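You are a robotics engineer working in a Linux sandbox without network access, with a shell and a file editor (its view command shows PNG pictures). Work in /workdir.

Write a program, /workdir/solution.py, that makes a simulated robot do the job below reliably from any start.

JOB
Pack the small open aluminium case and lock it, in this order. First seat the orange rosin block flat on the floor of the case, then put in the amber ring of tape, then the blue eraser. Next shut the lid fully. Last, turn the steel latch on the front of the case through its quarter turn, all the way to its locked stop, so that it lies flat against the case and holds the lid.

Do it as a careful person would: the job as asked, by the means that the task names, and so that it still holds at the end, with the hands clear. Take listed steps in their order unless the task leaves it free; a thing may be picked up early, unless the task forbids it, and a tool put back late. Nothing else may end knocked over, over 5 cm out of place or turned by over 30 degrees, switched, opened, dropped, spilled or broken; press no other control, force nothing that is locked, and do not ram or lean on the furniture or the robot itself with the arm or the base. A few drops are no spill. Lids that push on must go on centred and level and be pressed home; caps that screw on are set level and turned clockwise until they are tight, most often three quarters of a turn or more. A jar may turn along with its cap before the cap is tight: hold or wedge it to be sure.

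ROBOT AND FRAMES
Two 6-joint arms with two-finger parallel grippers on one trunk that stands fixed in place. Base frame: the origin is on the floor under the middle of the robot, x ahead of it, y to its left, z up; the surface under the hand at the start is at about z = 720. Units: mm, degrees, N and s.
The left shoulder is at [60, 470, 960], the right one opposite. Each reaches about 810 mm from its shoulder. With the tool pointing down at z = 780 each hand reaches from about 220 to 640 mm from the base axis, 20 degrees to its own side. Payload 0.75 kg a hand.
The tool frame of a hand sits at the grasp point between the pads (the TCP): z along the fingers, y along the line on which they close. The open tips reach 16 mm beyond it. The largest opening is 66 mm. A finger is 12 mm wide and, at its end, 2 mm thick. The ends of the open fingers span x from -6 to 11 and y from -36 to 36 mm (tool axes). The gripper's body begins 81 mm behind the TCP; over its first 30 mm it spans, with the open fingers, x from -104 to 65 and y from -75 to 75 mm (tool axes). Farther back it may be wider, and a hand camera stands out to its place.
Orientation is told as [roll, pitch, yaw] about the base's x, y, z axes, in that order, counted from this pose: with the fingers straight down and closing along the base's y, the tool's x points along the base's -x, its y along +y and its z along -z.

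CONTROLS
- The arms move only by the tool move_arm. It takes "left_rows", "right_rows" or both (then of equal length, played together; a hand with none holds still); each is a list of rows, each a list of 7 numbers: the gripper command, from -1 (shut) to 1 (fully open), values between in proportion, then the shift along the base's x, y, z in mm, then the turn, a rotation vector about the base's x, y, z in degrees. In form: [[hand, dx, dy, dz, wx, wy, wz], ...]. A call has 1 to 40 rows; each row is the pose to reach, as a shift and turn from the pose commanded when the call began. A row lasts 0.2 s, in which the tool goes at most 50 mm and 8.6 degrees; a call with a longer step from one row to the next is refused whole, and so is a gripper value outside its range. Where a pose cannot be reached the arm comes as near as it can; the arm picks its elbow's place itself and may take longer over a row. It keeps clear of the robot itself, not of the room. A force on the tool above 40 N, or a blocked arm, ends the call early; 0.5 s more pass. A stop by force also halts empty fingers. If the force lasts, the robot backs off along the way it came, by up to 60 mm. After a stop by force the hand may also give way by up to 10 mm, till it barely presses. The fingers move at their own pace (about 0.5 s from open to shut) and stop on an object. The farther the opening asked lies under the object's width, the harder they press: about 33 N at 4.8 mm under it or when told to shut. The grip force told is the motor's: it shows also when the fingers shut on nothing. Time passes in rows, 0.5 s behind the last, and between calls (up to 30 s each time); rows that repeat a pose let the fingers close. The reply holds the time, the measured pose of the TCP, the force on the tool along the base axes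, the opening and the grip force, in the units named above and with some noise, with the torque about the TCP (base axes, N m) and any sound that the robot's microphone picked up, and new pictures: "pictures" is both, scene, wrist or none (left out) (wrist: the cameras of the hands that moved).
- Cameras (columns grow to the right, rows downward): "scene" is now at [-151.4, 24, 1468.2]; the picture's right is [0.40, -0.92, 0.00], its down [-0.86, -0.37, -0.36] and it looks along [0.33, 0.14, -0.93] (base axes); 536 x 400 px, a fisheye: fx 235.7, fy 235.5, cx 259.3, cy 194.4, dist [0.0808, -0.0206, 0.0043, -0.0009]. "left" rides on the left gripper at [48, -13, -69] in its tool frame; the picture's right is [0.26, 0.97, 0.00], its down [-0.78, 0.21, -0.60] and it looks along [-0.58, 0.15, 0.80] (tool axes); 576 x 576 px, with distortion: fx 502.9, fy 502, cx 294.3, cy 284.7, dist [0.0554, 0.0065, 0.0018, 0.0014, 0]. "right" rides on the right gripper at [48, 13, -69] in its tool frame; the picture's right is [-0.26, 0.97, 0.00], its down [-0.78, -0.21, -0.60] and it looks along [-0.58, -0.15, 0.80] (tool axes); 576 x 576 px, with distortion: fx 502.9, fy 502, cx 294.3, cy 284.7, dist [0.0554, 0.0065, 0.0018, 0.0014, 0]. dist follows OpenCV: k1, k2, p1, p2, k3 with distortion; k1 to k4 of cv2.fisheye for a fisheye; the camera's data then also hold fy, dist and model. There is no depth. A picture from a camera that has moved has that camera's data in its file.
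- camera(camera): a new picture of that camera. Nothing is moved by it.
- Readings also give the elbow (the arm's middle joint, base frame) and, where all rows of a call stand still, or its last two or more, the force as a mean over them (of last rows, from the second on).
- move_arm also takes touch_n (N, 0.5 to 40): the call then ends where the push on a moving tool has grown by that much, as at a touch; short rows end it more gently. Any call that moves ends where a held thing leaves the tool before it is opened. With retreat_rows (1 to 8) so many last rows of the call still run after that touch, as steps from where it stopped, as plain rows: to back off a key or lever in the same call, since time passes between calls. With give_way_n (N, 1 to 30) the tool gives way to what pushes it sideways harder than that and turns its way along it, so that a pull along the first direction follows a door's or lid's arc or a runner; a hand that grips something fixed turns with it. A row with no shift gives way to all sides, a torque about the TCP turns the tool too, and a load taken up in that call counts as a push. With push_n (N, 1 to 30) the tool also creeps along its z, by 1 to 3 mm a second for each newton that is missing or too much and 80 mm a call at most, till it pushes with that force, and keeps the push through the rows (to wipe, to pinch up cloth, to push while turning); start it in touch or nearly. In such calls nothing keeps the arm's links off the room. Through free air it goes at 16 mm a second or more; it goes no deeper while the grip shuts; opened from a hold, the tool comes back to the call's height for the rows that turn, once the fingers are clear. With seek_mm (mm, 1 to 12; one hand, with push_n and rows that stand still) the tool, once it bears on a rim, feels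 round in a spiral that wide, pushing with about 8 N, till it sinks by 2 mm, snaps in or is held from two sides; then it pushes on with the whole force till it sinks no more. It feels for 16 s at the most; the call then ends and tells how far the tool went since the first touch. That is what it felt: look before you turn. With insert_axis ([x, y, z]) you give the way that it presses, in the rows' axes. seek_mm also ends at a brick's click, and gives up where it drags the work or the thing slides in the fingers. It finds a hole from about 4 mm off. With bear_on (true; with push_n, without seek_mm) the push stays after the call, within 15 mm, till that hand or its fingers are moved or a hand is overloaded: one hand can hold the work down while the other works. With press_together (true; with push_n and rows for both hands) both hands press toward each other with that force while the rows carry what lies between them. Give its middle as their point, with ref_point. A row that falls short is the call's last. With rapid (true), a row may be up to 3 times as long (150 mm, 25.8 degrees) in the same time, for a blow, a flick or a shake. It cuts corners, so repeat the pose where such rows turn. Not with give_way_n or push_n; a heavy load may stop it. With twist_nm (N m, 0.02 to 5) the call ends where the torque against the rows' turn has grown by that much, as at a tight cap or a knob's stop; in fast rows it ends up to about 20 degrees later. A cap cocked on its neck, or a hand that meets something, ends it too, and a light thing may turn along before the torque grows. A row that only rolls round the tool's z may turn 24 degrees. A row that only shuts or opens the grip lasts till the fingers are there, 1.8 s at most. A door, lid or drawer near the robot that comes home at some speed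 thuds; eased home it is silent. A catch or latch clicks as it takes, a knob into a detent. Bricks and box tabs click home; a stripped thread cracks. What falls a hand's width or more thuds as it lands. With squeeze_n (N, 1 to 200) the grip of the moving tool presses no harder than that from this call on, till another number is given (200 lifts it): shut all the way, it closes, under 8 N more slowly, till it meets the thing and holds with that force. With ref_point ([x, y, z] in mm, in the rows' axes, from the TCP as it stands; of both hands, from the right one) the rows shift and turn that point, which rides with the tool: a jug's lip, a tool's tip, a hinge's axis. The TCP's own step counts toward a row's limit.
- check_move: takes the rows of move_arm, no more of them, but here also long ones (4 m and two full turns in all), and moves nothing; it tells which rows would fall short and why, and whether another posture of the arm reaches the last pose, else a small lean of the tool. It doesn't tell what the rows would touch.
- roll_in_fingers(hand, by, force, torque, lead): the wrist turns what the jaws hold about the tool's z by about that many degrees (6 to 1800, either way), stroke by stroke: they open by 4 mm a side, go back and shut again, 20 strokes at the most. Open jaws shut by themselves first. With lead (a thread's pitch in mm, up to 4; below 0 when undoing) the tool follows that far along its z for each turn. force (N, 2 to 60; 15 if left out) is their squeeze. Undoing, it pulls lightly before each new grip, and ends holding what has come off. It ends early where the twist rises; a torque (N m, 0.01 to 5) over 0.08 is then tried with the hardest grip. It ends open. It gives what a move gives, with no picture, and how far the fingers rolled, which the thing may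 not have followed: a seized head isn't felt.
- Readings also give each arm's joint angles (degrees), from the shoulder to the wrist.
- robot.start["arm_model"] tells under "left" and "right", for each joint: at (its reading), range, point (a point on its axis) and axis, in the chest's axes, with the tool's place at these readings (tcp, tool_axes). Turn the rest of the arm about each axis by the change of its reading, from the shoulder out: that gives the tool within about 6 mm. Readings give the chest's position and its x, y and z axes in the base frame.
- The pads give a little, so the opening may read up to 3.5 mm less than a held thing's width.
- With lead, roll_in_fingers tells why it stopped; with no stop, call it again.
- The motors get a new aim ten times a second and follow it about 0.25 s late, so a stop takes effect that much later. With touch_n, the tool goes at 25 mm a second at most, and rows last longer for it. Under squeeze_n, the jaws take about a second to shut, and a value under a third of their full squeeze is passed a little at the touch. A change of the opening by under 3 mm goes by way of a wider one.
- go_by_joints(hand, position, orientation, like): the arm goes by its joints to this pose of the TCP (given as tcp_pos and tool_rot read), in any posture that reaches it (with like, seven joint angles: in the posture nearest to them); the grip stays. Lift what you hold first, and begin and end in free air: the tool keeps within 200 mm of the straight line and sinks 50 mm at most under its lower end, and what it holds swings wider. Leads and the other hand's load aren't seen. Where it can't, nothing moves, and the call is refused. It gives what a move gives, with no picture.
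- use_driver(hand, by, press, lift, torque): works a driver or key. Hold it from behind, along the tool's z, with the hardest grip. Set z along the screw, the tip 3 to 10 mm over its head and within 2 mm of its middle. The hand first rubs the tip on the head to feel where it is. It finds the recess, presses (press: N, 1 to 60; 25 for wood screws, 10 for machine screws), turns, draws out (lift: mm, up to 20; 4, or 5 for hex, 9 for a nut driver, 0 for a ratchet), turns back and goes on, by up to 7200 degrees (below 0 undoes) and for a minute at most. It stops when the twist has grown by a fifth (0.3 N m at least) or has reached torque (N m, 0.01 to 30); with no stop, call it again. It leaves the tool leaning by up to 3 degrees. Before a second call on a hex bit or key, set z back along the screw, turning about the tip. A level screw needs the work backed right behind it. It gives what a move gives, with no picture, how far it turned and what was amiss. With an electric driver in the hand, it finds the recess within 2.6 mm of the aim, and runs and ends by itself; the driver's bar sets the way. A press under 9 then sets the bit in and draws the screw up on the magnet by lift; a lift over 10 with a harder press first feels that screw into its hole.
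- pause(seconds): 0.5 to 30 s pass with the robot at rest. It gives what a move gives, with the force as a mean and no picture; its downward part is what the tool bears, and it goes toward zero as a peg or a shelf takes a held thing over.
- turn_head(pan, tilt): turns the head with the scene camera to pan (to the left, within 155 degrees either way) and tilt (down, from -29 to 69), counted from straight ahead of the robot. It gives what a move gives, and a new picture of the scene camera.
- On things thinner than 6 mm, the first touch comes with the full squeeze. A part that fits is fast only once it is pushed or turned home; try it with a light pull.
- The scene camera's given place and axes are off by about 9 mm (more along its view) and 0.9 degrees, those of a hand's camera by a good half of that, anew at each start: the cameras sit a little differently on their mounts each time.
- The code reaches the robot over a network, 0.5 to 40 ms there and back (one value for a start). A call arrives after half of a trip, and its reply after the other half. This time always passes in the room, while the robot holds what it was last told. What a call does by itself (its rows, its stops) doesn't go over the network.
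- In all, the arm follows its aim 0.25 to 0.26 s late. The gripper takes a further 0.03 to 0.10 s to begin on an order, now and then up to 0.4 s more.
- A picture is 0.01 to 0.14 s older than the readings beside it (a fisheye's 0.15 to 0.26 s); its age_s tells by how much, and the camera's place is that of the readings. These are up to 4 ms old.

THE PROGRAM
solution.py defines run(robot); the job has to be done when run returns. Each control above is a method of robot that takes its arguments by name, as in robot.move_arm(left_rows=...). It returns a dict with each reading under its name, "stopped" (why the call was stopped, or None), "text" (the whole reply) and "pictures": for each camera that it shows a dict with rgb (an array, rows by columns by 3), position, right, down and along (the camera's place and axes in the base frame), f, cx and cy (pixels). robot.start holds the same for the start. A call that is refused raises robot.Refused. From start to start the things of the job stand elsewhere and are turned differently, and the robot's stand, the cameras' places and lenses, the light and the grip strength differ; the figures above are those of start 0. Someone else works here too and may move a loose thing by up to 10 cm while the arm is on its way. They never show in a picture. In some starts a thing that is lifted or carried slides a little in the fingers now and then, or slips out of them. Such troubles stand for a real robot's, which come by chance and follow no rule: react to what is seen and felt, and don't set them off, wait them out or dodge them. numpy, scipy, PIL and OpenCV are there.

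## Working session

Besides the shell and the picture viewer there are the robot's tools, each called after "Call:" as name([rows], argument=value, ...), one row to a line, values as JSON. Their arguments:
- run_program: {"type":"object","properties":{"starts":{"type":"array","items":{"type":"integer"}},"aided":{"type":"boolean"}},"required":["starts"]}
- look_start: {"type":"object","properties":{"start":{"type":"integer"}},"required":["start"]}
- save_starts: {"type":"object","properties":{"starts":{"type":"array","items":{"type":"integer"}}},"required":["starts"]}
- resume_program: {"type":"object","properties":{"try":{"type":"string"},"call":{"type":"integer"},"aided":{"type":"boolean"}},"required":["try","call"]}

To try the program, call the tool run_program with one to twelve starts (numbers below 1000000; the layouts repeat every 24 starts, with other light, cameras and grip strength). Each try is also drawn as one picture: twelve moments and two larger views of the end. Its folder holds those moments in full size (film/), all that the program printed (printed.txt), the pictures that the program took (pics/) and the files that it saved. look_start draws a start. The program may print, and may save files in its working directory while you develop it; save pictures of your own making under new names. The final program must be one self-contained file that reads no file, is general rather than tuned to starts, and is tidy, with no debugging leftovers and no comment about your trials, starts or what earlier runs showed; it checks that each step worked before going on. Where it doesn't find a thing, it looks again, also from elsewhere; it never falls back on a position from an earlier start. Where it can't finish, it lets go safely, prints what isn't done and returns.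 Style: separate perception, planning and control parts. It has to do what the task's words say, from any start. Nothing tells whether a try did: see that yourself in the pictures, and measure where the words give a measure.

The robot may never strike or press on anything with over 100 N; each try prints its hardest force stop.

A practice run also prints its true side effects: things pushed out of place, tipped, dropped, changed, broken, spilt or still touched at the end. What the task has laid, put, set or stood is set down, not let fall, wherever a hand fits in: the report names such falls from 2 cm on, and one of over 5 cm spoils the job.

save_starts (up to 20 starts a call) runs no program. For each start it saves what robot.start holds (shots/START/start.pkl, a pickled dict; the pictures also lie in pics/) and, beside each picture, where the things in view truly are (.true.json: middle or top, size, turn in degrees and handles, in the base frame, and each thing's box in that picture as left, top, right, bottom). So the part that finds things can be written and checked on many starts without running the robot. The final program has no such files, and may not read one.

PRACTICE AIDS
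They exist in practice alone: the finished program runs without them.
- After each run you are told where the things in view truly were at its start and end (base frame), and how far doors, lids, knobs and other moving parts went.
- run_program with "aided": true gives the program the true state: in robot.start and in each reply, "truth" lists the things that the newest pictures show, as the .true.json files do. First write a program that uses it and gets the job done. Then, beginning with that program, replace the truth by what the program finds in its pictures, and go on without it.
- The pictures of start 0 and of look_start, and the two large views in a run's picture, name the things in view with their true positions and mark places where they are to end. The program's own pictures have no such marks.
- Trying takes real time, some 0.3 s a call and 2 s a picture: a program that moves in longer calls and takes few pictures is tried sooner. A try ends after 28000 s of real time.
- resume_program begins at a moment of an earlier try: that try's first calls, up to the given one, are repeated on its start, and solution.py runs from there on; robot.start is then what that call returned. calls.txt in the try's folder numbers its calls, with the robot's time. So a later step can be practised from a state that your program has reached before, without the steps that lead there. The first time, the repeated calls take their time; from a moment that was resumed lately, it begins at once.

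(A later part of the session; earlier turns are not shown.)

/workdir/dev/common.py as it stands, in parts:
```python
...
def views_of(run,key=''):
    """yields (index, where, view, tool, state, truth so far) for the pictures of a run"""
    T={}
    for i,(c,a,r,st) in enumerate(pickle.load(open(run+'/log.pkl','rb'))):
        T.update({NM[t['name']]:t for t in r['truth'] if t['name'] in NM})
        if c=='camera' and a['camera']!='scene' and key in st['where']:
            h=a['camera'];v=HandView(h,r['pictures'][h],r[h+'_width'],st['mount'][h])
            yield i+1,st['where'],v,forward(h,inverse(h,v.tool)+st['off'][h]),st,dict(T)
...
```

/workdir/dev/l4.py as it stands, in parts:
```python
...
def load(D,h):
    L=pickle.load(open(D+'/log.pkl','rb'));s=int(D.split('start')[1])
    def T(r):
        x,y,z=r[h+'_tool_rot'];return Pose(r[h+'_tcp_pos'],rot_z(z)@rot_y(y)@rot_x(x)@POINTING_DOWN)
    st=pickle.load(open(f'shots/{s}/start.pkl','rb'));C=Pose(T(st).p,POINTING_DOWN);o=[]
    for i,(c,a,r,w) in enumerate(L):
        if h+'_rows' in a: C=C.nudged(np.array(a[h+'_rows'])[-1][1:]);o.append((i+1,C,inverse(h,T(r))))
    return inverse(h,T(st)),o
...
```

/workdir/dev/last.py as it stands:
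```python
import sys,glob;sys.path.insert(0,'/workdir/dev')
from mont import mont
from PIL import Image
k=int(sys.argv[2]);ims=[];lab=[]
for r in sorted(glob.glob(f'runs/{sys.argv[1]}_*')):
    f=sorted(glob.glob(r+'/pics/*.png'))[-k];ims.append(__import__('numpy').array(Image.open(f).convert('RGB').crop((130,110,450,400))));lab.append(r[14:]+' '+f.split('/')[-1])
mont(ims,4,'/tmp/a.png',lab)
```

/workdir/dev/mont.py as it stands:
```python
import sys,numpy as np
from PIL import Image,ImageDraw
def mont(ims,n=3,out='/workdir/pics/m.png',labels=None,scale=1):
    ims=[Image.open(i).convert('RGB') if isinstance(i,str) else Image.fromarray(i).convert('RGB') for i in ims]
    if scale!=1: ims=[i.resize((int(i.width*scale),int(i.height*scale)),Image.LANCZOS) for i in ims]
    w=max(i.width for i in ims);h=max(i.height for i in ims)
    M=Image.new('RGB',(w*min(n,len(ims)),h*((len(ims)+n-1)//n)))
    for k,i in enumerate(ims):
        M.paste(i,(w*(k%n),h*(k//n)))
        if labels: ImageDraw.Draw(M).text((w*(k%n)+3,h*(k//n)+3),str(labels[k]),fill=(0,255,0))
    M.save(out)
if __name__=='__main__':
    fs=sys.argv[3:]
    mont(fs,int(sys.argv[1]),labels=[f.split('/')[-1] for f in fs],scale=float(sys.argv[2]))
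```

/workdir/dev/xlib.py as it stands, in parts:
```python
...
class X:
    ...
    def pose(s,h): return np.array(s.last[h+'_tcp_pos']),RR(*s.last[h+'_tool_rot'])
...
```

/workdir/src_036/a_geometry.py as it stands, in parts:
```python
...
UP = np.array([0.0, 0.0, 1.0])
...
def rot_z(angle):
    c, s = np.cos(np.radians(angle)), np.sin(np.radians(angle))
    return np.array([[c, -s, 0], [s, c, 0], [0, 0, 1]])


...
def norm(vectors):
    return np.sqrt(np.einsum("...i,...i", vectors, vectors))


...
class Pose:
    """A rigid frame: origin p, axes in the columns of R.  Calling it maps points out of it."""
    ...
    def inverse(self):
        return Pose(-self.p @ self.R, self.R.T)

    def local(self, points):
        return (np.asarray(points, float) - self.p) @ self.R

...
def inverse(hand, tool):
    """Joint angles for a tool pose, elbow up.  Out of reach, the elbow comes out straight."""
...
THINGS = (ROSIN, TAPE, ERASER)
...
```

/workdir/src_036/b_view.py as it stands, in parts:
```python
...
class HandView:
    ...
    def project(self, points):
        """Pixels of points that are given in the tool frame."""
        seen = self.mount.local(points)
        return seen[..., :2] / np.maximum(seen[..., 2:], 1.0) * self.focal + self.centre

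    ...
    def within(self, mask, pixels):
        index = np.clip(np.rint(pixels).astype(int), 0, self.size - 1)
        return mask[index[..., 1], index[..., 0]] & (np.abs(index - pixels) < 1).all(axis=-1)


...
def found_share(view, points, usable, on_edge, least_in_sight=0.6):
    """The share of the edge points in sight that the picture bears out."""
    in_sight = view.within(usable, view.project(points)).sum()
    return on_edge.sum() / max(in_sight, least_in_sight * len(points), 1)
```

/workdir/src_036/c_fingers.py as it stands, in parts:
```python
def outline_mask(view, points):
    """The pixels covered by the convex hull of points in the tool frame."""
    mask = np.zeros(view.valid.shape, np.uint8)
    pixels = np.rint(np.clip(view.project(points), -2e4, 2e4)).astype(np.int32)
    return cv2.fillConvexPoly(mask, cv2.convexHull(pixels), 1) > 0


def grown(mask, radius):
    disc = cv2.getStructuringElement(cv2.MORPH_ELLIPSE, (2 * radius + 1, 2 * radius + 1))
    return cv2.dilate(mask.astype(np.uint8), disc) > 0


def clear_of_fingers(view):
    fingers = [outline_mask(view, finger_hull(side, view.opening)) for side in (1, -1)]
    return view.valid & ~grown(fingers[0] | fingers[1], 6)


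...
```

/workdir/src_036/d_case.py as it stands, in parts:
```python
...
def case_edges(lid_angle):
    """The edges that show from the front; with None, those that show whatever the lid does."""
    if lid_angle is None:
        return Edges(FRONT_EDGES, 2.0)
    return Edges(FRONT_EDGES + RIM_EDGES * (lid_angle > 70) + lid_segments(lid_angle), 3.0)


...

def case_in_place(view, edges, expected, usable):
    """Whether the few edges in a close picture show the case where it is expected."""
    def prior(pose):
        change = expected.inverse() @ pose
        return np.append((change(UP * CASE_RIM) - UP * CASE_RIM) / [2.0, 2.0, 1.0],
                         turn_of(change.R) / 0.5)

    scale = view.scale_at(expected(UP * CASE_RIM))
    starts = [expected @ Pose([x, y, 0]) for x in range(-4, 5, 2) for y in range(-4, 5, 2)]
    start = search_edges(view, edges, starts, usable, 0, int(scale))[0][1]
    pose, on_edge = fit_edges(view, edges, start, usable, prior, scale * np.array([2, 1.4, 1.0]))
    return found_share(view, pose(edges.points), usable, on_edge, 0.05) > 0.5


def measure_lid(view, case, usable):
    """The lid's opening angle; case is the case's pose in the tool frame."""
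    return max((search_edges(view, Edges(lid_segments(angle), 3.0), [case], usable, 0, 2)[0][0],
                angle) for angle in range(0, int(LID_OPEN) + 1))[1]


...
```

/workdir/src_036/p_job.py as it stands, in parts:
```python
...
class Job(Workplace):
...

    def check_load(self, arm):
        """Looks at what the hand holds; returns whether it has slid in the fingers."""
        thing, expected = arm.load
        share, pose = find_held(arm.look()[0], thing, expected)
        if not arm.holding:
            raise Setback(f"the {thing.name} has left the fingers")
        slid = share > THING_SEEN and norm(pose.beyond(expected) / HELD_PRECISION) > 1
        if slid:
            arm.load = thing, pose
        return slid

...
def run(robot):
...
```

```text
truly, at the start (base frame, mm): rosin block middle [365.0, -151.0, 728.0], turned 128.0 degrees; parts case top [470.0, -50.0, 723.0], turned -90.0 degrees; amber tape roll middle [228.0, 20.0, 726.0], turned -174.0 degrees; blue eraser middle [291.0, 154.0, 724.0], turned 113.0 degrees; parts case lid middle [537.0, -50.0, 805.0], turned to 100.0 degrees (shut 0.0, open 100.0); parts case latch middle [415.0, -50.0, 743.0], turned to 80.0 degrees (shut 0.0, open 80.0); parts case handle middle [554.0, -50.0, 817.0], turned to 0.0 degrees (shut 0.0, open 178.0); aluminium parts case middle [470.0, -50.0, 745.0], turned -90.0 degrees; alcohol bottle cap middle [719.0, -202.0, 822.0], turned 72.0 degrees; navy curtain middle [574.0, -532.0, 1033.0], its own corners [[554.0, -699.0, 153.0], [583.0, -358.0, 154.0], [587.0, -355.0, 1910.0], [569.0, -700.0, 1910.0]], 2% lying open; toothpick pot cap middle [709.0, -276.0, 784.0], turned 90.0 degrees; toothpick middle [700.0, -279.0, 753.0], turned 90.0 degrees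; alcohol bottle middle [719.0, -202.0, 766.0], turned 72.0 degrees; toothpick middle [705.0, -265.0, 753.0], turned 90.0 degrees; toothpick middle [704.0, -272.0, 753.0], turned 90.0 degrees; glass screen guard middle [602.0, 121.0, 720.0], turned 142.0 degrees
truly, at the end (base frame, mm): parts case lid middle [475.0, -55.0, 792.0], turned to -0.0 degrees (shut 0.0, open 100.0); parts case latch middle [433.0, -53.0, 756.0], turned to 0.1 degrees (shut 0.0, open 80.0); steel parts dish middle [540.0, 405.0, 728.0], turned 90.0 degrees; parts case handle middle [460.0, -54.0, 806.0], turned to -0.0 degrees (shut 0.0, open 178.0); heating mat plug middle [490.0, 590.0, 753.0], turned 90.0 degrees; repair book cover middle [595.0, 288.0, 734.0], turned to -0.0 degrees (shut 0.0, open 180.0); repair book middle [595.0, 288.0, 727.0], turned 86.0 degrees; navy curtain middle [574.0, -532.0, 1033.0], its own corners [[554.0, -699.0, 153.0], [583.0, -358.0, 154.0], [587.0, -355.0, 1910.0], [569.0, -700.0, 1910.0]], 2% lying open; aluminium parts case middle [475.0, -55.0, 745.0], turned -93.0 degrees; glass screen guard middle [602.0, 121.0, 720.0], turned 142.0 degrees; toothpick pot cap middle [709.0, -276.0, 784.0], turned 90.0 degrees; toothpick middle [700.0, -279.0, 753.0], turned 90.0 degrees; toothpick middle [704.0, -272.0, 753.0], turned 90.0 degrees; toothpick middle [706.0, -280.0, 753.0], turned 90.0 degrees; toothpick middle [705.0, -265.0, 753.0], turned 90.0 degrees; toothpick middle [709.0, -273.0, 753.0], turned 90.0 degrees
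truly, parts that move: parts case lid turns from 0 (shut) to 100 (open) degrees: 100 at the start, -0 to 100 on the way, -0 at the end; parts case latch turns from 0 (shut) to 80 (open) degrees: 80 at the start, 0.1 to 80 on the way, 0.1 at the end; parts case handle turns from 0 (shut) to 178 (open) degrees: 0 at the start, 0 to 0.1 on the way, -0 at the end; repair book cover turns from 0 (shut) to 180 (open) degrees: -0 at the start, -0 to -0 on the way, -0 at the end; nipper handle turns from 0 (shut) to 28 (open) degrees: -0 at the start, -0 to -0 on the way, -0 at the end
The case is packed, shut and locked.

start 3004: the program ran to its end; ended at 294 s after 127 calls; force stops 0; side effects: none; picture: runs/036_start3004/film.png
truly, at the start (base frame, mm): rosin block middle [321.0, -284.0, 728.0], turned -64.0 degrees; amber tape roll middle [384.0, 76.0, 726.0], turned 50.0 degrees; blue eraser middle [263.0, 35.0, 724.0], turned 82.0 degrees; parts case lid middle [537.0, -50.0, 805.0], turned to 100.0 degrees (shut 0.0, open 100.0); parts case latch middle [415.0, -50.0, 743.0], turned to 80.0 degrees (shut 0.0, open 80.0); navy curtain middle [574.0, -532.0, 1033.0], its own corners [[554.0, -699.0, 153.0], [583.0, -358.0, 154.0], [587.0, -355.0, 1910.0], [569.0, -700.0, 1910.0]], 2% lying open; aluminium parts case middle [470.0, -50.0, 745.0], turned -90.0 degrees; alcohol bottle cap middle [719.0, -202.0, 822.0], turned 72.0 degrees; toothpick pot cap middle [709.0, -276.0, 784.0], turned 90.0 degrees; toothpick middle [700.0, -279.0, 753.0], turned 90.0 degrees; glass screen guard middle [602.0, 121.0, 720.0], turned 142.0 degrees; toothpick middle [704.0, -272.0, 753.0], turned 90.0 degrees; toothpick middle [705.0, -265.0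, 753.0], turned 90.0 degrees; toothpick middle [714.0, -286.0, 753.0], turned 90.0 degrees; toothpick pot middle [709.0, -276.0, 752.0], turned 90.0 degrees; toothpick middle [718.0, -269.0, 753.0], turned 90.0 degrees
truly, at the end (base frame, mm): parts case lid middle [475.0, -46.0, 792.0], turned to -0.0 degrees (shut 0.0, open 100.0); parts case latch middle [432.0, -47.0, 756.0], turned to 0.1 degrees (shut 0.0, open 80.0); steel parts dish middle [540.0, 405.0, 728.0], turned 90.0 degrees; repair book cover middle [595.0, 288.0, 734.0], turned to -0.0 degrees (shut 0.0, open 180.0); repair book middle [595.0, 288.0, 727.0], turned 86.0 degrees; heating mat plug middle [490.0, 590.0, 753.0], turned 90.0 degrees; parts case handle middle [460.0, -47.0, 806.0], turned to -0.0 degrees (shut 0.0, open 178.0); navy curtain middle [574.0, -532.0, 1033.0], its own corners [[554.0, -699.0, 153.0], [583.0, -358.0, 154.0], [587.0, -355.0, 1910.0], [569.0, -700.0, 1910.0]], 2% lying open; aluminium parts case middle [475.0, -46.0, 745.0], turned -88.0 degrees; glass screen guard middle [602.0, 121.0, 720.0], turned 142.0 degrees; toothpick middle [700.0, -279.0, 753.0], turned 90.0 degrees; toothpick pot cap middle [709.0, -276.0, 784.0], turned 90.0 degrees; toothpick middle [704.0, -272.0, 753.0], turned 90.0 degrees; toothpick middle [706.0, -280.0, 753.0], turned 90.0 degrees; toothpick middle [705.0, -265.0, 753.0], turned 90.0 degrees; toothpick middle [709.0, -273.0, 753.0], turned 90.0 degrees
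truly, parts that move: parts case lid turns from 0 (shut) to 100 (open) degrees: 100 at the start, -0 to 100 on the way, -0 at the end; parts case latch turns from 0 (shut) to 80 (open) degrees: 80 at the start, 0.1 to 80 on the way, 0.1 at the end; repair book cover turns from 0 (shut) to 180 (open) degrees: -0 at the start, -0 to -0 on the way, -0 at the end; parts case handle turns from 0 (shut) to 178 (open) degrees: 0 at the start, 0 to 0.1 on the way, -0 at the end; nipper handle turns from 0 (shut) to 28 (open) degrees: -0 at the start, -0 to -0 on the way, -0 at the end; lamp swivel turns from -70 (shut) to 70 (open) degrees: -0 at the start, -0 to -0 on the way, -0 at the end
The case is packed, shut and locked.

start 3005: the program ran to its end; ended at 284 s after 118 calls; force stops 0; side effects: none; picture: runs/036_start3005/film.png
truly, at the start (base frame, mm): rosin block middle [311.0, -233.0, 728.0], turned 25.0 degrees; parts case top [470.0, -50.0, 723.0], turned -90.0 degrees; amber tape roll middle [241.0, 56.0, 726.0], turned 171.0 degrees; blue eraser middle [403.0, 156.0, 724.0], turned 90.0 degrees; parts case lid middle [537.0, -50.0, 805.0], turned to 100.0 degrees (shut 0.0, open 100.0); parts case latch middle [415.0, -50.0, 743.0], turned to 80.0 degrees (shut 0.0, open 80.0); navy curtain middle [574.0, -532.0, 1033.0], its own corners [[554.0, -699.0, 153.0], [583.0, -358.0, 154.0], [587.0, -355.0, 1910.0], [569.0, -700.0, 1910.0]], 2% lying open; aluminium parts case middle [470.0, -50.0, 745.0], turned -90.0 degrees; alcohol bottle cap middle [719.0, -202.0, 822.0], turned 72.0 degrees; toothpick pot cap middle [709.0, -276.0, 784.0], turned 90.0 degrees; toothpick middle [700.0, -279.0, 753.0], turned 90.0 degrees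; toothpick middle [704.0, -272.0, 753.0], turned 90.0 degrees; toothpick middle [705.0, -265.0, 753.0], turned 90.0 degrees; toothpick pot middle [709.0, -276.0, 752.0], turned 90.0 degrees; toothpick middle [714.0, -286.0, 753.0], turned 90.0 degrees; toothpick middle [718.0, -269.0, 753.0], turned 90.0 degrees
truly, at the end (base frame, mm): parts case lid middle [476.0, -56.0, 792.0], turned to -0.0 degrees (shut 0.0, open 100.0); parts case latch middle [434.0, -54.0, 756.0], turned to 0.1 degrees (shut 0.0, open 80.0); steel parts dish middle [540.0, 405.0, 728.0], turned 90.0 degrees; heating mat plug middle [490.0, 590.0, 753.0], turned 90.0 degrees; repair book cover middle [595.0, 288.0, 734.0], turned to -0.0 degrees (shut 0.0, open 180.0); parts case handle middle [461.0, -55.0, 806.0], turned to -0.0 degrees (shut 0.0, open 178.0); repair book middle [595.0, 288.0, 727.0], turned 86.0 degrees; navy curtain middle [574.0, -532.0, 1033.0], its own corners [[554.0, -699.0, 153.0], [583.0, -358.0, 154.0], [587.0, -355.0, 1910.0], [569.0, -700.0, 1910.0]], 2% lying open; aluminium parts case middle [477.0, -56.0, 745.0], turned -93.0 degrees; glass screen guard middle [602.0, 121.0, 720.0], turned 142.0 degrees; toothpick middle [700.0, -279.0, 753.0], turned 90.0 degrees; toothpick pot cap middle [709.0, -276.0, 784.0], turned 90.0 degrees; toothpick middle [704.0, -272.0, 753.0], turned 90.0 degrees; toothpick middle [706.0, -280.0, 753.0], turned 90.0 degrees; toothpick middle [705.0, -265.0, 753.0], turned 90.0 degrees; toothpick middle [709.0, -273.0, 753.0], turned 90.0 degrees
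truly, parts that move: parts case lid turns from 0 (shut) to 100 (open) degrees: 100 at the start, -0 to 100 on the way, -0 at the end; parts case latch turns from 0 (shut) to 80 (open) degrees: 80 at the start, 0.1 to 80 on the way, 0.1 at the end; repair book cover turns from 0 (shut) to 180 (open) degrees: -0 at the start, -0 to -0 on the way, -0 at the end; parts case handle turns from 0 (shut) to 178 (open) degrees: 0 at the start, 0 to 0.1 on the way, -0 at the end; nipper handle turns from 0 (shut) to 28 (open) degrees: -0 at the start, -0 to -0 on the way, -0 at the end
The case is packed, shut and locked.

start 3006: the program ran to its end; ended at 286 s after 117 calls; force stops 0; side effects: none; picture: runs/036_start3006/film.png
truly, at the start (base frame, mm): rosin block middle [258.0, -142.0, 728.0], turned -75.0 degrees; parts case top [470.0, -50.0, 723.0], turned -90.0 degrees; amber tape roll middle [239.0, 63.0, 726.0], turned -14.0 degrees; blue eraser middle [291.0, 144.0, 724.0], turned 178.0 degrees; parts case lid middle [537.0, -50.0, 805.0], turned to 100.0 degrees (shut 0.0, open 100.0); parts case latch middle [415.0, -50.0, 743.0], turned to 80.0 degrees (shut 0.0, open 80.0); parts case handle middle [554.0, -50.0, 817.0], turned to 0.0 degrees (shut 0.0, open 178.0); aluminium parts case middle [470.0, -50.0, 745.0], turned -90.0 degrees; glass screen guard middle [602.0, 121.0, 720.0], turned 142.0 degrees; repair book cover middle [595.0, 288.0, 734.0], turned to -0.0 degrees (shut 0.0, open 180.0); sealed cleaner tin middle [679.0, 23.0, 788.0], turned 83.0 degrees; repair book middle [595.0, 288.0, 727.0], turned 86.0 degrees; white wiping rag middle [693.0, 163.0, 724.0], its own corners [[693.0, 64.0, 721.0], [629.0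, 156.0, 721.0], [696.0, 257.0, 721.0], [631.0, 171.0, 723.0]], 58% lying open; phone display middle [727.0, 17.0, 792.0], turned 173.0 degrees; steel parts dish middle [540.0, 405.0, 728.0], turned 90.0 degrees; lamp lower arm middle [789.0, 158.0, 942.0], turned to -0.0 degrees (shut -15.0, open 35.0)
truly, at the end (base frame, mm): parts case lid middle [475.0, -55.0, 792.0], turned to -0.0 degrees (shut 0.0, open 100.0); parts case latch middle [432.0, -53.0, 756.0], turned to 0.0 degrees (shut 0.0, open 80.0); steel parts dish middle [540.0, 405.0, 728.0], turned 90.0 degrees; parts case handle middle [459.0, -54.0, 806.0], turned to -0.0 degrees (shut 0.0, open 178.0); heating mat plug middle [490.0, 590.0, 753.0], turned 90.0 degrees; repair book cover middle [595.0, 288.0, 734.0], turned to -0.0 degrees (shut 0.0, open 180.0); repair book middle [595.0, 288.0, 727.0], turned 86.0 degrees; navy curtain middle [574.0, -532.0, 1033.0], its own corners [[554.0, -699.0, 153.0], [583.0, -358.0, 154.0], [587.0, -355.0, 1910.0], [569.0, -700.0, 1910.0]], 2% lying open; aluminium parts case middle [475.0, -55.0, 745.0], turned -93.0 degrees; desk lamp plug middle [620.0, 470.0, 753.0], turned 90.0 degrees; glass screen guard middle [602.0, 121.0, 720.0], turned 142.0 degrees; toothpick pot cap middle [709.0, -276.0, 784.0], turned 90.0 degrees; toothpick middle [700.0, -279.0, 753.0], turned 90.0 degrees; toothpick middle [704.0, -272.0, 753.0], turned 90.0 degrees; toothpick middle [706.0, -280.0, 753.0], turned 90.0 degrees; toothpick middle [705.0, -265.0, 753.0], turned 90.0 degrees
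truly, parts that move: parts case lid turns from 0 (shut) to 100 (open) degrees: 100 at the start, -0 to 100 on the way, -0 at the end; parts case latch turns from 0 (shut) to 80 (open) degrees: 80 at the start, 0 to 80 on the way, 0 at the end; parts case handle turns from 0 (shut) to 178 (open) degrees: 0 at the start, 0 to 0.1 on the way, -0 at the end; repair book cover turns from 0 (shut) to 180 (open) degrees: -0 at the start, -0 to -0 on the way, -0 at the end; lamp lower arm turns from -15 (shut) to 35 (open) degrees: -0 at the start, -0 to -0 on the way, -0 at the end; nipper handle turns from 0 (shut) to 28 (open) degrees: -0 at the start, -0 to -0 on the way, -0 at the end
The case is packed, shut and locked.

start 3007: the program ran to its end; ended at 260 s after 110 calls; force stops 0; side effects: none; picture: runs/036_start3007/film.png
truly, at the start (base frame, mm): rosin block middle [294.0, -47.0, 728.0], turned 19.0 degrees; amber tape roll middle [341.0, 90.0, 726.0], turned -122.0 degrees; blue eraser middle [336.0, 177.0, 724.0], turned -9.0 degrees; parts case lid middle [537.0, 0.0, 805.0], turned to 100.0 degrees (shut 0.0, open 100.0); parts case latch middle [415.0, 0.0, 743.0], turned to 80.0 degrees (shut 0.0, open 80.0); parts case handle middle [554.0, 0.0, 817.0], turned to 0.0 degrees (shut 0.0, open 178.0); aluminium parts case middle [470.0, 0.0, 745.0], turned -90.0 degrees; glass screen guard middle [602.0, 171.0, 720.0], turned 142.0 degrees; repair book cover middle [595.0, 338.0, 734.0], turned to -0.0 degrees (shut 0.0, open 180.0); repair book middle [595.0, 338.0, 727.0], turned 86.0 degrees; sealed cleaner tin middle [679.0, 73.0, 788.0], turned 83.0 degrees; steel parts dish middle [540.0, 455.0, 728.0], turned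 90.0 degrees; navy curtain middle [574.0, -482.0, 1033.0], its own corners [[554.0, -649.0, 153.0], [583.0, -308.0, 154.0], [587.0, -305.0, 1910.0], [569.0, -650.0, 1910.0]], 2% lying open; lamp lower arm middle [789.0, 208.0, 942.0], turned to -0.0 degrees (shut -15.0, open 35.0); white wiping rag middle [693.0, 213.0, 724.0], its own corners [[693.0, 114.0, 721.0], [629.0, 206.0, 721.0], [696.0, 307.0, 721.0], [631.0, 221.0, 723.0]], 58% lying open; alcohol bottle cap middle [719.0, -152.0, 822.0], turned 72.0 degrees
truly, at the end (base frame, mm): parts case lid middle [473.0, -3.0, 792.0], turned to -0.0 degrees (shut 0.0, open 100.0); parts case latch middle [430.0, -1.0, 756.0], turned to 0.1 degrees (shut 0.0, open 80.0); steel parts dish middle [540.0, 455.0, 728.0], turned 90.0 degrees; repair book cover middle [595.0, 338.0, 734.0], turned to -0.0 degrees (shut 0.0, open 180.0); navy curtain middle [574.0, -482.0, 1033.0], its own corners [[554.0, -649.0, 153.0], [583.0, -308.0, 154.0], [587.0, -305.0, 1910.0], [569.0, -650.0, 1910.0]], 2% lying open; repair book middle [595.0, 338.0, 727.0], turned 86.0 degrees; heating mat plug middle [490.0, 640.0, 753.0], turned 90.0 degrees; glass screen guard middle [602.0, 171.0, 720.0], turned 142.0 degrees; parts case handle middle [457.0, -2.0, 806.0], turned to -0.0 degrees (shut 0.0, open 178.0); aluminium parts case middle [473.0, -3.0, 745.0], turned -92.0 degrees; toothpick pot cap middle [709.0, -226.0, 784.0], turned 90.0 degrees; white wiping rag middle [693.0, 213.0, 724.0], its own corners [[693.0, 114.0, 721.0], [629.0, 206.0, 721.0], [696.0, 307.0, 721.0], [631.0, 221.0, 723.0]], 58% lying open; desk lamp cord middle [711.0, 427.0, 731.0]
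truly, parts that move: parts case lid turns from 0 (shut) to 100 (open) degrees: 100 at the start, -0 to 100 on the way, -0 at the end; parts case latch turns from 0 (shut) to 80 (open) degrees: 80 at the start, 0.1 to 80 on the way, 0.1 at the end; parts case handle turns from 0 (shut) to 178 (open) degrees: 0 at the start, 0 to 0.1 on the way, -0 at the end; repair book cover turns from 0 (shut) to 180 (open) degrees: -0 at the start, -0 to -0 on the way, -0 at the end; lamp lower arm turns from -15 (shut) to 35 (open) degrees: -0 at the start, -0 to -0 on the way, -0 at the end; nipper handle turns from 0 (shut) to 28 (open) degrees: -0 at the start, -0 to -0 on the way, -0 at the end
The case is packed, shut and locked.

start 3008: the program ran to its end; ended at 266 s after 111 calls; force stops 0; side effects: none; picture: runs/036_start3008/film.png
truly, at the start (base frame, mm): rosin block middle [266.0, -82.0, 728.0], turned -7.0 degrees; parts case top [420.0, 0.0, 723.0], turned -90.0 degrees; amber tape roll middle [328.0, 35.0, 726.0], turned -133.0 degrees; blue eraser middle [258.0, 160.0, 724.0], turned 36.0 degrees; parts case lid middle [487.0, 0.0, 805.0], turned to 100.0 degrees (shut 0.0, open 100.0); parts case latch middle [365.0, 0.0, 743.0], turned to 80.0 degrees (shut 0.0, open 80.0); parts case handle middle [504.0, 0.0, 817.0], turned to 0.0 degrees (shut 0.0, open 178.0); aluminium parts case middle [420.0, 0.0, 745.0], turned -90.0 degrees; glass screen guard middle [552.0, 171.0, 720.0], turned 142.0 degrees; sealed cleaner tin middle [629.0, 74.0, 788.0], turned 83.0 degrees; lamp lower arm middle [739.0, 208.0, 942.0], turned to -0.0 degrees (shut -15.0, open 35.0); repair book cover middle [545.0, 338.0, 734.0], turned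 to -0.0 degrees (shut 0.0, open 180.0); repair book middle [545.0, 338.0, 727.0], turned 86.0 degrees
truly, at the end (base frame, mm): parts case lid middle [423.0, -3.0, 792.0], turned to -0.0 degrees (shut 0.0, open 100.0); parts case latch middle [381.0, -2.0, 756.0], turned to 0.1 degrees (shut 0.0, open 80.0); steel parts dish middle [490.0, 455.0, 728.0], turned 90.0 degrees; repair book cover middle [545.0, 338.0, 734.0], turned to -0.0 degrees (shut 0.0, open 180.0); repair book middle [545.0, 338.0, 727.0], turned 86.0 degrees; navy curtain middle [525.0, -482.0, 1033.0], its own corners [[505.0, -649.0, 153.0], [533.0, -308.0, 154.0], [537.0, -305.0, 1910.0], [519.0, -650.0, 1910.0]], 2% lying open; glass screen guard middle [552.0, 171.0, 720.0], turned 142.0 degrees; heating mat plug middle [440.0, 640.0, 753.0], turned 90.0 degrees; parts case handle middle [408.0, -2.0, 806.0], turned to -0.0 degrees (shut 0.0, open 178.0); aluminium parts case middle [423.0, -3.0, 745.0], turned -91.0 degrees; toothpick pot cap middle [659.0, -226.0, 784.0], turned 90.0 degrees; white wiping rag middle [643.0, 213.0, 724.0], its own corners [[643.0, 115.0, 721.0], [578.0, 207.0, 721.0], [646.0, 307.0, 721.0], [581.0, 221.0, 723.0]], 58% lying open; desk lamp cord middle [661.0, 427.0, 731.0]; alcohol bottle cap middle [669.0, -152.0, 822.0], turned 72.0 degrees; sealed cleaner tin middle [629.0, 74.0, 788.0], turned 83.0 degrees; alcohol bottle middle [669.0, -152.0, 766.0], turned 72.0 degrees
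truly, parts that move: parts case lid turns from 0 (shut) to 100 (open) degrees: 100 at the start, -0 to 100 on the way, -0 at the end; parts case latch turns from 0 (shut) to 80 (open) degrees: 80 at the start, 0.1 to 80 on the way, 0.1 at the end; parts case handle turns from 0 (shut) to 178 (open) degrees: 0 at the start, 0 to 0.1 on the way, -0 at the end; lamp lower arm turns from -15 (shut) to 35 (open) degrees: -0 at the start, -0 to -0 on the way, -0 at the end; repair book cover turns from 0 (shut) to 180 (open) degrees: -0 at the start, -0 to -0 on the way, -0 at the end; nipper handle turns from 0 (shut) to 28 (open) degrees: -0 at the start, -0 to -0 on the way, -0 at the end
The case is packed, shut and locked.

start 3009: the program ran to its end; ended at 288 s after 127 calls; force stops 0; side effects: none; picture: runs/036_start3009/film.png
truly, at the start (base frame, mm): rosin block middle [362.0, -163.0, 728.0], turned 14.0 degrees; parts case top [420.0, 50.0, 723.0], turned -90.0 degrees; amber tape roll middle [278.0, 56.0, 726.0], turned 127.0 degrees; blue eraser middle [286.0, 246.0, 724.0], turned -90.0 degrees; parts case lid middle [487.0, 50.0, 805.0], turned to 100.0 degrees (shut 0.0, open 100.0); parts case latch middle [365.0, 50.0, 743.0], turned to 80.0 degrees (shut 0.0, open 80.0); parts case handle middle [504.0, 50.0, 817.0], turned to 0.0 degrees (shut 0.0, open 178.0); aluminium parts case middle [420.0, 50.0, 745.0], turned -90.0 degrees; glass screen guard middle [552.0, 221.0, 720.0], turned 142.0 degrees; sealed cleaner tin middle [629.0, 123.0, 788.0], turned 83.0 degrees; repair book cover middle [545.0, 388.0, 734.0], turned to -0.0 degrees (shut 0.0, open 180.0); repair book middle [545.0, 388.0, 727.0], turned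 86.0 degrees; phone display middle [677.0, 117.0, 792.0], turned 173.0 degrees; lamp lower arm middle [739.0, 258.0, 942.0], turned to -0.0 degrees (shut -15.0, open 35.0); white wiping rag middle [643.0, 263.0, 724.0], its own corners [[643.0, 164.0, 721.0], [579.0, 256.0, 721.0], [646.0, 357.0, 721.0], [581.0, 271.0, 723.0]], 58% lying open; nipper handle middle [687.0, 190.0, 728.0], turned to -0.0 degrees (shut 0.0, open 28.0)
truly, at the end (base frame, mm): parts case lid middle [424.0, 45.0, 792.0], turned to -0.0 degrees (shut 0.0, open 100.0); parts case latch middle [381.0, 47.0, 756.0], turned to 0.1 degrees (shut 0.0, open 80.0); navy curtain middle [524.0, -432.0, 1033.0], its own corners [[504.0, -599.0, 153.0], [533.0, -258.0, 154.0], [537.0, -255.0, 1910.0], [519.0, -600.0, 1910.0]], 2% lying open; repair book cover middle [545.0, 388.0, 734.0], turned to -0.0 degrees (shut 0.0, open 180.0); repair book middle [545.0, 388.0, 727.0], turned 86.0 degrees; steel parts dish middle [490.0, 505.0, 728.0], turned 90.0 degrees; glass screen guard middle [552.0, 221.0, 720.0], turned 142.0 degrees; parts case handle middle [408.0, 46.0, 806.0], turned to -0.0 degrees (shut 0.0, open 178.0); aluminium parts case middle [424.0, 45.0, 745.0], turned -93.0 degrees; desk lamp plug middle [570.0, 570.0, 753.0], turned 90.0 degrees; white wiping rag middle [643.0, 263.0, 724.0], its own corners [[643.0, 164.0, 721.0], [579.0, 256.0, 721.0], [646.0, 357.0, 721.0], [581.0, 271.0, 723.0]], 58% lying open; heating mat plug middle [440.0, 690.0, 753.0], turned 90.0 degrees; sealed cleaner tin middle [629.0, 123.0, 788.0], turned 83.0 degrees; toothpick pot cap middle [659.0, -176.0, 784.0], turned 90.0 degrees; desk lamp cord middle [661.0, 477.0, 731.0]; lamp swivel middle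 [718.0, 288.0, 767.0], turned to -0.0 degrees (shut -70.0, open 70.0)
truly, parts that move: parts case lid turns from 0 (shut) to 100 (open) degrees: 100 at the start, -0 to 100 on the way, -0 at the end; parts case latch turns from 0 (shut) to 80 (open) degrees: 80 at the start, 0.1 to 80 on the way, 0.1 at the end; parts case handle turns from 0 (shut) to 178 (open) degrees: 0 at the start, 0 to 0.1 on the way, -0 at the end; repair book cover turns from 0 (shut) to 180 (open) degrees: -0 at the start, -0 to -0 on the way, -0 at the end; lamp lower arm turns from -15 (shut) to 35 (open) degrees: -0 at the start, -0 to -0 on the way, -0 at the end; nipper handle turns from 0 (shut) to 28 (open) degrees: -0 at the start, -0 to -0 on the way, -0 at the end; lamp swivel turns from -70 (shut) to 70 (open) degrees: -0 at the start, -0 to -0 on the way, -0 at the end
The case is packed, shut and locked.

start 3010: the program ran to its end; ended at 291 s after 125 calls; force stops 0; side effects: none; picture: runs/036_start3010/film.png
truly, at the start (base frame, mm): rosin block middle [288.0, -207.0, 728.0], turned -53.0 degrees; parts case top [420.0, -50.0, 723.0], turned -90.0 degrees; amber tape roll middle [289.0, 43.0, 726.0], turned -164.0 degrees; blue eraser middle [348.0, 106.0, 724.0], turned 35.0 degrees; parts case lid middle [487.0, -50.0, 805.0], turned to 100.0 degrees (shut 0.0, open 100.0); parts case latch middle [365.0, -50.0, 743.0], turned to 80.0 degrees (shut 0.0, open 80.0); parts case handle middle [504.0, -50.0, 817.0], turned to 0.0 degrees (shut 0.0, open 178.0); aluminium parts case middle [420.0, -50.0, 745.0], turned -90.0 degrees; navy curtain middle [524.0, -532.0, 1033.0], its own corners [[504.0, -699.0, 153.0], [533.0,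 -358.0, 154.0], [537.0, -355.0, 1910.0], [519.0, -700.0, 1910.0]], 2% lying open; glass screen guard middle [552.0, 121.0, 720.0], turned 142.0 degrees; sealed cleaner tin middle [629.0, 23.0, 788.0], turned 83.0 degrees; alcohol bottle cap middle [669.0, -202.0, 822.0], turned 72.0 degrees
truly, at the end (base frame, mm): amber tape roll middle [430.0, -39.0, 745.0], turned 165.0 degrees; blue eraser middle [429.0, -41.0, 755.0], turned 2.0 degrees; parts case lid middle [424.0, -46.0, 792.0], turned to -0.0 degrees (shut 0.0, open 100.0); steel parts dish middle [490.0, 405.0, 728.0], turned 90.0 degrees; repair book cover middle [545.0, 288.0, 734.0], turned to -0.0 degrees (shut 0.0, open 180.0); repair book middle [545.0, 288.0, 727.0], turned 86.0 degrees; heating mat plug middle [440.0, 590.0, 753.0], turned 90.0 degrees; navy curtain middle [524.0, -532.0, 1033.0], its own corners [[504.0, -699.0, 153.0], [533.0, -358.0, 154.0], [537.0, -355.0, 1910.0], [519.0, -700.0, 1910.0]], 2% lying open; parts case handle middle [408.0, -46.0, 806.0], turned to -0.0 degrees (shut 0.0, open 178.0); aluminium parts case middle [424.0, -46.0, 745.0], turned -87.0 degrees; glass screen guard middle [552.0, 121.0, 720.0], turned 142.0 degrees; toothpick pot cap middle [659.0, -276.0, 784.0], turned 90.0 degrees; desk lamp cord middle [661.0, 377.0, 731.0]; alcohol bottle middle [669.0, -202.0, 766.0], turned 72.0 degrees; white wiping rag middle [643.0, 163.0, 724.0], its own corners [[643.0, 64.0, 721.0], [579.0, 156.0, 721.0], [646.0, 257.0, 721.0], [581.0, 171.0, 723.0]], 58% lying open
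truly, parts that move: parts case lid turns from 0 (shut) to 100 (open) degrees: 100 at the start, -0 to 100 on the way, -0 at the end; parts case latch turns from 0 (shut) to 80 (open) degrees: 80 at the start, 0.1 to 80 on the way, 0.1 at the end; parts case handle turns from 0 (shut) to 178 (open) degrees: 0 at the start, 0 to 0.1 on the way, -0 at the end; repair book cover turns from 0 (shut) to 180 (open) degrees: -0 at the start, -0 to -0 on the way, -0 at the end; nipper handle turns from 0 (shut) to 28 (open) degrees: -0 at the start, -0 to -0 on the way, -0 at the end; lamp swivel turns from -70 (shut) to 70 (open) degrees: -0 at the start, -0 to -0 on the way, -0 at the end
the rosin block is no longer where it was; trying again
The case is packed, shut and locked.

start 3011: the program ran to its end; ended at 265 s after 119 calls; force stops 0; side effects: none; picture: runs/036_start3011/film.png
truly, at the start (base frame, mm): rosin block middle [313.0, -183.0, 728.0], turned -153.0 degrees; parts case top [420.0, -50.0, 723.0], turned -90.0 degrees; amber tape roll middle [263.0, 69.0, 726.0], turned -34.0 degrees; blue eraser middle [294.0, -6.0, 724.0], turned 170.0 degrees; parts case lid middle [487.0, -50.0, 805.0], turned to 100.0 degrees (shut 0.0, open 100.0); parts case latch middle [365.0, -50.0, 743.0], turned to 80.0 degrees (shut 0.0, open 80.0); aluminium parts case middle [420.0, -50.0, 745.0], turned -90.0 degrees; glass screen guard middle [552.0, 121.0, 720.0], turned 142.0 degrees; sealed cleaner tin middle [629.0, 24.0, 788.0], turned 83.0 degrees; navy curtain middle [525.0, -532.0, 1033.0], its own corners [[505.0, -699.0, 153.0], [533.0, -358.0, 154.0], [537.0, -355.0, 1910.0], [519.0, -700.0, 1910.0]], 2% lying open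; alcohol bottle cap middle [669.0, -202.0, 822.0], turned 72.0 degrees; repair book cover middle [545.0, 288.0, 734.0], turned to -0.0 degrees (shut 0.0, open 180.0); toothpick pot cap middle [659.0, -276.0, 784.0], turned 90.0 degrees; phone display middle [677.0, 18.0, 792.0], turned 173.0 degrees; repair book middle [545.0, 288.0, 727.0], turned 86.0 degrees; toothpick middle [650.0, -279.0, 753.0], turned 90.0 degrees
truly, at the end (base frame, mm): parts case lid middle [424.0, -44.0, 792.0], turned to -0.0 degrees (shut 0.0, open 100.0); parts case latch middle [381.0, -46.0, 756.0], turned to 0.1 degrees (shut 0.0, open 80.0); steel parts dish middle [490.0, 405.0, 728.0], turned 90.0 degrees; repair book cover middle [545.0, 288.0, 734.0], turned to -0.0 degrees (shut 0.0, open 180.0); repair book middle [545.0, 288.0, 727.0], turned 86.0 degrees; heating mat plug middle [440.0, 590.0, 753.0], turned 90.0 degrees; parts case handle middle [408.0, -45.0, 806.0], turned to -0.0 degrees (shut 0.0, open 178.0); navy curtain middle [525.0, -532.0, 1033.0], its own corners [[505.0, -699.0, 153.0], [533.0, -358.0, 154.0], [537.0, -355.0, 1910.0], [519.0, -700.0, 1910.0]], 2% lying open; aluminium parts case middle [424.0, -44.0, 745.0], turned -88.0 degrees; glass screen guard middle [552.0, 121.0, 720.0], turned 142.0 degrees; toothpick pot cap middle [659.0, -276.0, 784.0], turned 90.0 degrees; desk lamp cord middle [661.0, 377.0, 731.0]; alcohol bottle cap middle [669.0, -202.0, 822.0], turned 72.0 degrees; alcohol bottle middle [669.0, -202.0, 766.0], turned 72.0 degrees; white wiping rag middle [643.0, 163.0, 724.0], its own corners [[643.0, 65.0, 721.0], [578.0, 157.0, 721.0], [646.0, 257.0, 721.0], [581.0, 171.0, 723.0]], 58% lying open
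truly, parts that move: parts case lid turns from 0 (shut) to 100 (open) degrees: 100 at the start, -0 to 100 on the way, -0 at the end; parts case latch turns from 0 (shut) to 80 (open) degrees: 80 at the start, 0.1 to 80 on the way, 0.1 at the end; repair book cover turns from 0 (shut) to 180 (open) degrees: -0 at the start, -0 to -0 on the way, -0 at the end; parts case handle turns from 0 (shut) to 178 (open) degrees: 0 at the start, 0 to 0.1 on the way, -0 at the end; nipper handle turns from 0 (shut) to 28 (open) degrees: -0 at the start, -0 to -0 on the way, -0 at the end
The case is packed, shut and locked.
```

```bash
cd /workdir && python3 dev/last.py 036 3; cat runs/036_start3001/calls.txt | awk '/camera/' | head -40
```

```text
3 6.7 s camera
4 7.0 s camera
6 11.4 s camera
8 26.8 s camera
10 30.2 s camera
12 33.8 s camera
15 43.4 s camera
17 50.7 s camera
19 54.4 s camera
22 64.1 s camera
25 72.1 s camera
28 79.2 s camera
31 96.1 s camera
34 100.2 s camera
39 107.4 s camera
42 116.5 s camera
45 120.8 s camera
54 137.7 s camera
57 148.3 s camera
60 151.8 s camera
65 158.5 s camera
68 167.5 s camera
77 185.7 s camera
79 191.3 s camera
81 193.9 s camera
84 197.6 s camera
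89 204.1 s camera
92 210.8 s camera
103 241.0 s camera
105 245.2 s camera
107 253.3 s camera
110 256.8 s camera
115 263.1 s camera
119 281.1 s camera
128 296.6 s camera
138 332.4 s camera
150 355.7 s camera
```

View /tmp/a.png

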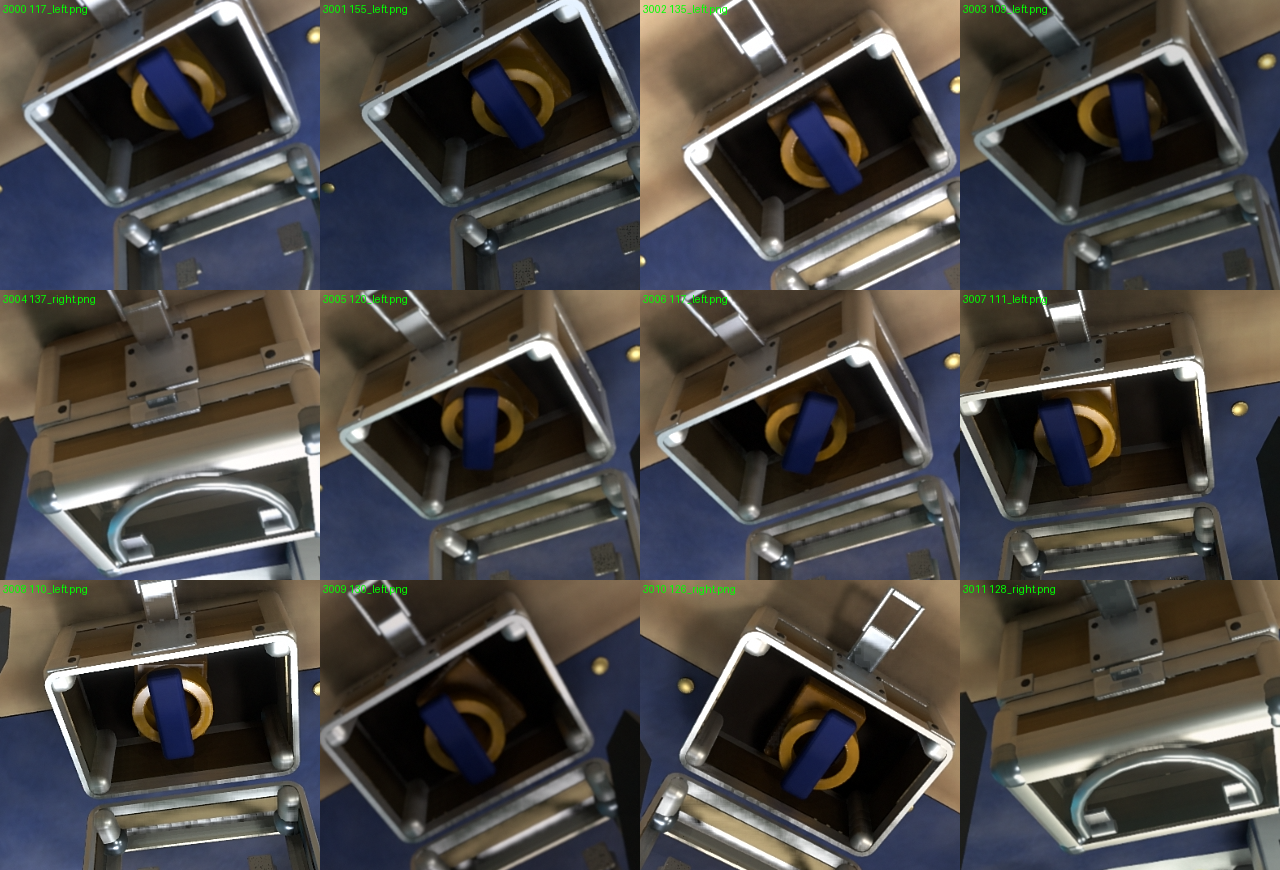

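```bash
cd /workdir && ls runs/036_start3001/pics/*.png | sed -n 26,34p; python3 dev/mont.py 3 0.75 $(ls runs/036_start3004/pics/*.png | tail -4 | head -1) $(ls runs/036_start3011/pics/*.png | tail -4 | head -1) $(ls runs/036_start3001/pics/*.png | tail -10 | head -1) $(ls runs/036_start3001/pics/*.png | tail -4 | head -1) $(ls runs/036_start3004/pics/*.png | tail -2)
```

```text
runs/036_start3001/pics/097_left.png
runs/036_start3001/pics/099_left.png
runs/036_start3001/pics/101_left.png
runs/036_start3001/pics/105_left.png
runs/036_start3001/pics/110_left.png
runs/036_start3001/pics/114_left.png
runs/036_start3001/pics/127_left.png
runs/036_start3001/pics/129_left.png
runs/036_start3001/pics/132_left.png
```

View /workdir/pics/m.png

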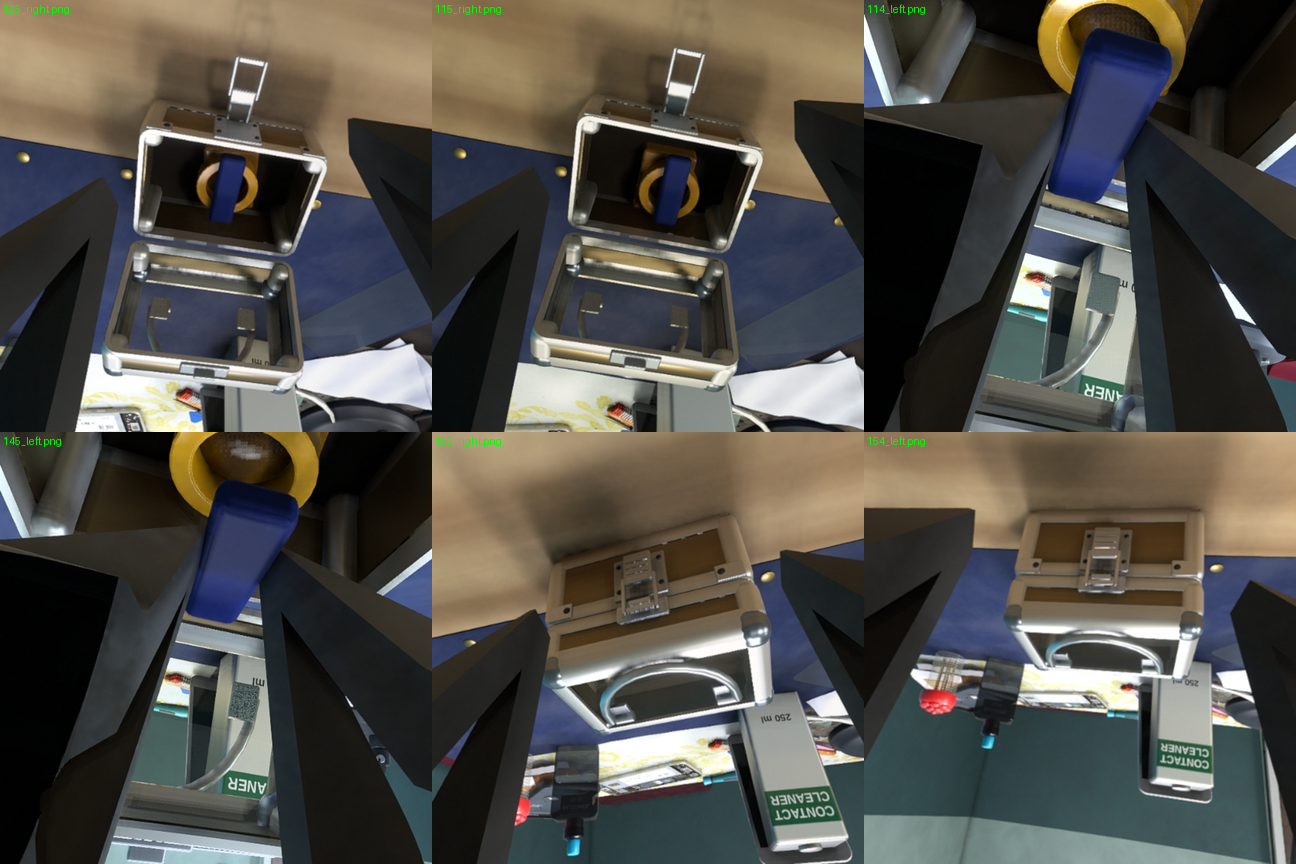

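```bash
cd /workdir && cat > dev/v2.py <<'E'
exec(open('dev/common.py').read())
import multiprocessing as mp
src=open('src/d_case.py').read();a=src.index('def case_in_place');b=src.index('def measure_lid')
exec(src[a:b].replace('return found_share(view, pose(edges.points), usable, on_edge, 0.05) > 0.5','return found_share(view, pose(edges.points), usable, on_edge, 0.05), view.within(usable, view.project(pose(edges.points))).sum(), expected.local(pose(UP*50))-UP*50'))
N={t.name:t for t in THINGS}
def one(run):
    out=[];prev=None
    try:
        L=pickle.load(open(run+'/log.pkl','rb'))
        for k,w,v,tool,st,T in views_of(run,'check_load'):
            case=Pose(*st['case'])
            if v.hand not in st['load'] or v.opening<5: continue
            n,p,R=st['load'][v.hand];ih=Pose(p,R);th=N[n]
            if norm(((tool@ih).p-case.p)[:2])>25: continue
            us=clear_of_fingers(v)&~grown(outline_mask(v,ih(th.hull)),8)
            r=case_in_place(v,case_edges(100),tool.inverse()@case,us)
            rng=np.random.default_rng(k);neg=[]
            for _ in range(4):
                a=rng.uniform(0,6.28);d=rng.uniform(20,80)
                neg.append(case_in_place(v,case_edges(100),tool.inverse()@case@Pose([d*np.cos(a),d*np.sin(a),0],rot_z(rng.uniform(-15,15))),us)[0])
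            out.append((r[0],run[5:],k,n,r[1],r[2],neg))
    except Exception as e: pass
    return out
runs=[r[:-8] for r in sorted(glob.glob('runs/0[23]*/log.pkl'))]
with mp.Pool(6) as P: R=sorted(sum(P.map(one,runs),[]),key=lambda x:x[0])
print(len(R),np.percentile([r[0] for r in R],[1,5,25,50]),'neg',np.percentile(sum((r[6] for r in R),[]),[50,75,90,95,99]))
for r in R[:12]: print('%.2f'%r[0],*r[1:6])
E
OMP_NUM_THREADS=1 python3 dev/v2.py
```

```text
139 [0.26 0.72 0.89 0.93] neg [0.17 0.23 0.31 0.36 0.48]
0.22 020_start52 69 ring of tape 117 [ 3.12 -1.19  1.02]
0.25 020_start52 74 ring of tape 110 [ 3.19 -0.31  0.43]
0.27 020_start52 67 ring of tape 42 [-0.13 -4.19  0.52]
0.29 020_start52 72 ring of tape 48 [ 2.51 -4.58  0.11]
0.29 020_start52 77 ring of tape 44 [ 0.71 -4.04  0.38]
0.43 033_start67 107 ring of tape 73 [4.15 1.47 0.88]
0.71 020_start50 127 eraser 37 [ 3.69 -2.13  0.64]
0.72 026_start76 48 rosin block 11 [ 0.   -0.21 -0.03]
0.73 026_start80 64 ring of tape 55 [2.71 0.96 0.52]
0.74 029_start1049 91 eraser 92 [-0.07 -1.19  0.86]
0.77 033_start62 70 ring of tape 59 [0.35 0.06 0.02]
0.79 026_start70 92 eraser 52 [-1.36  1.1  -0.7 ]
```

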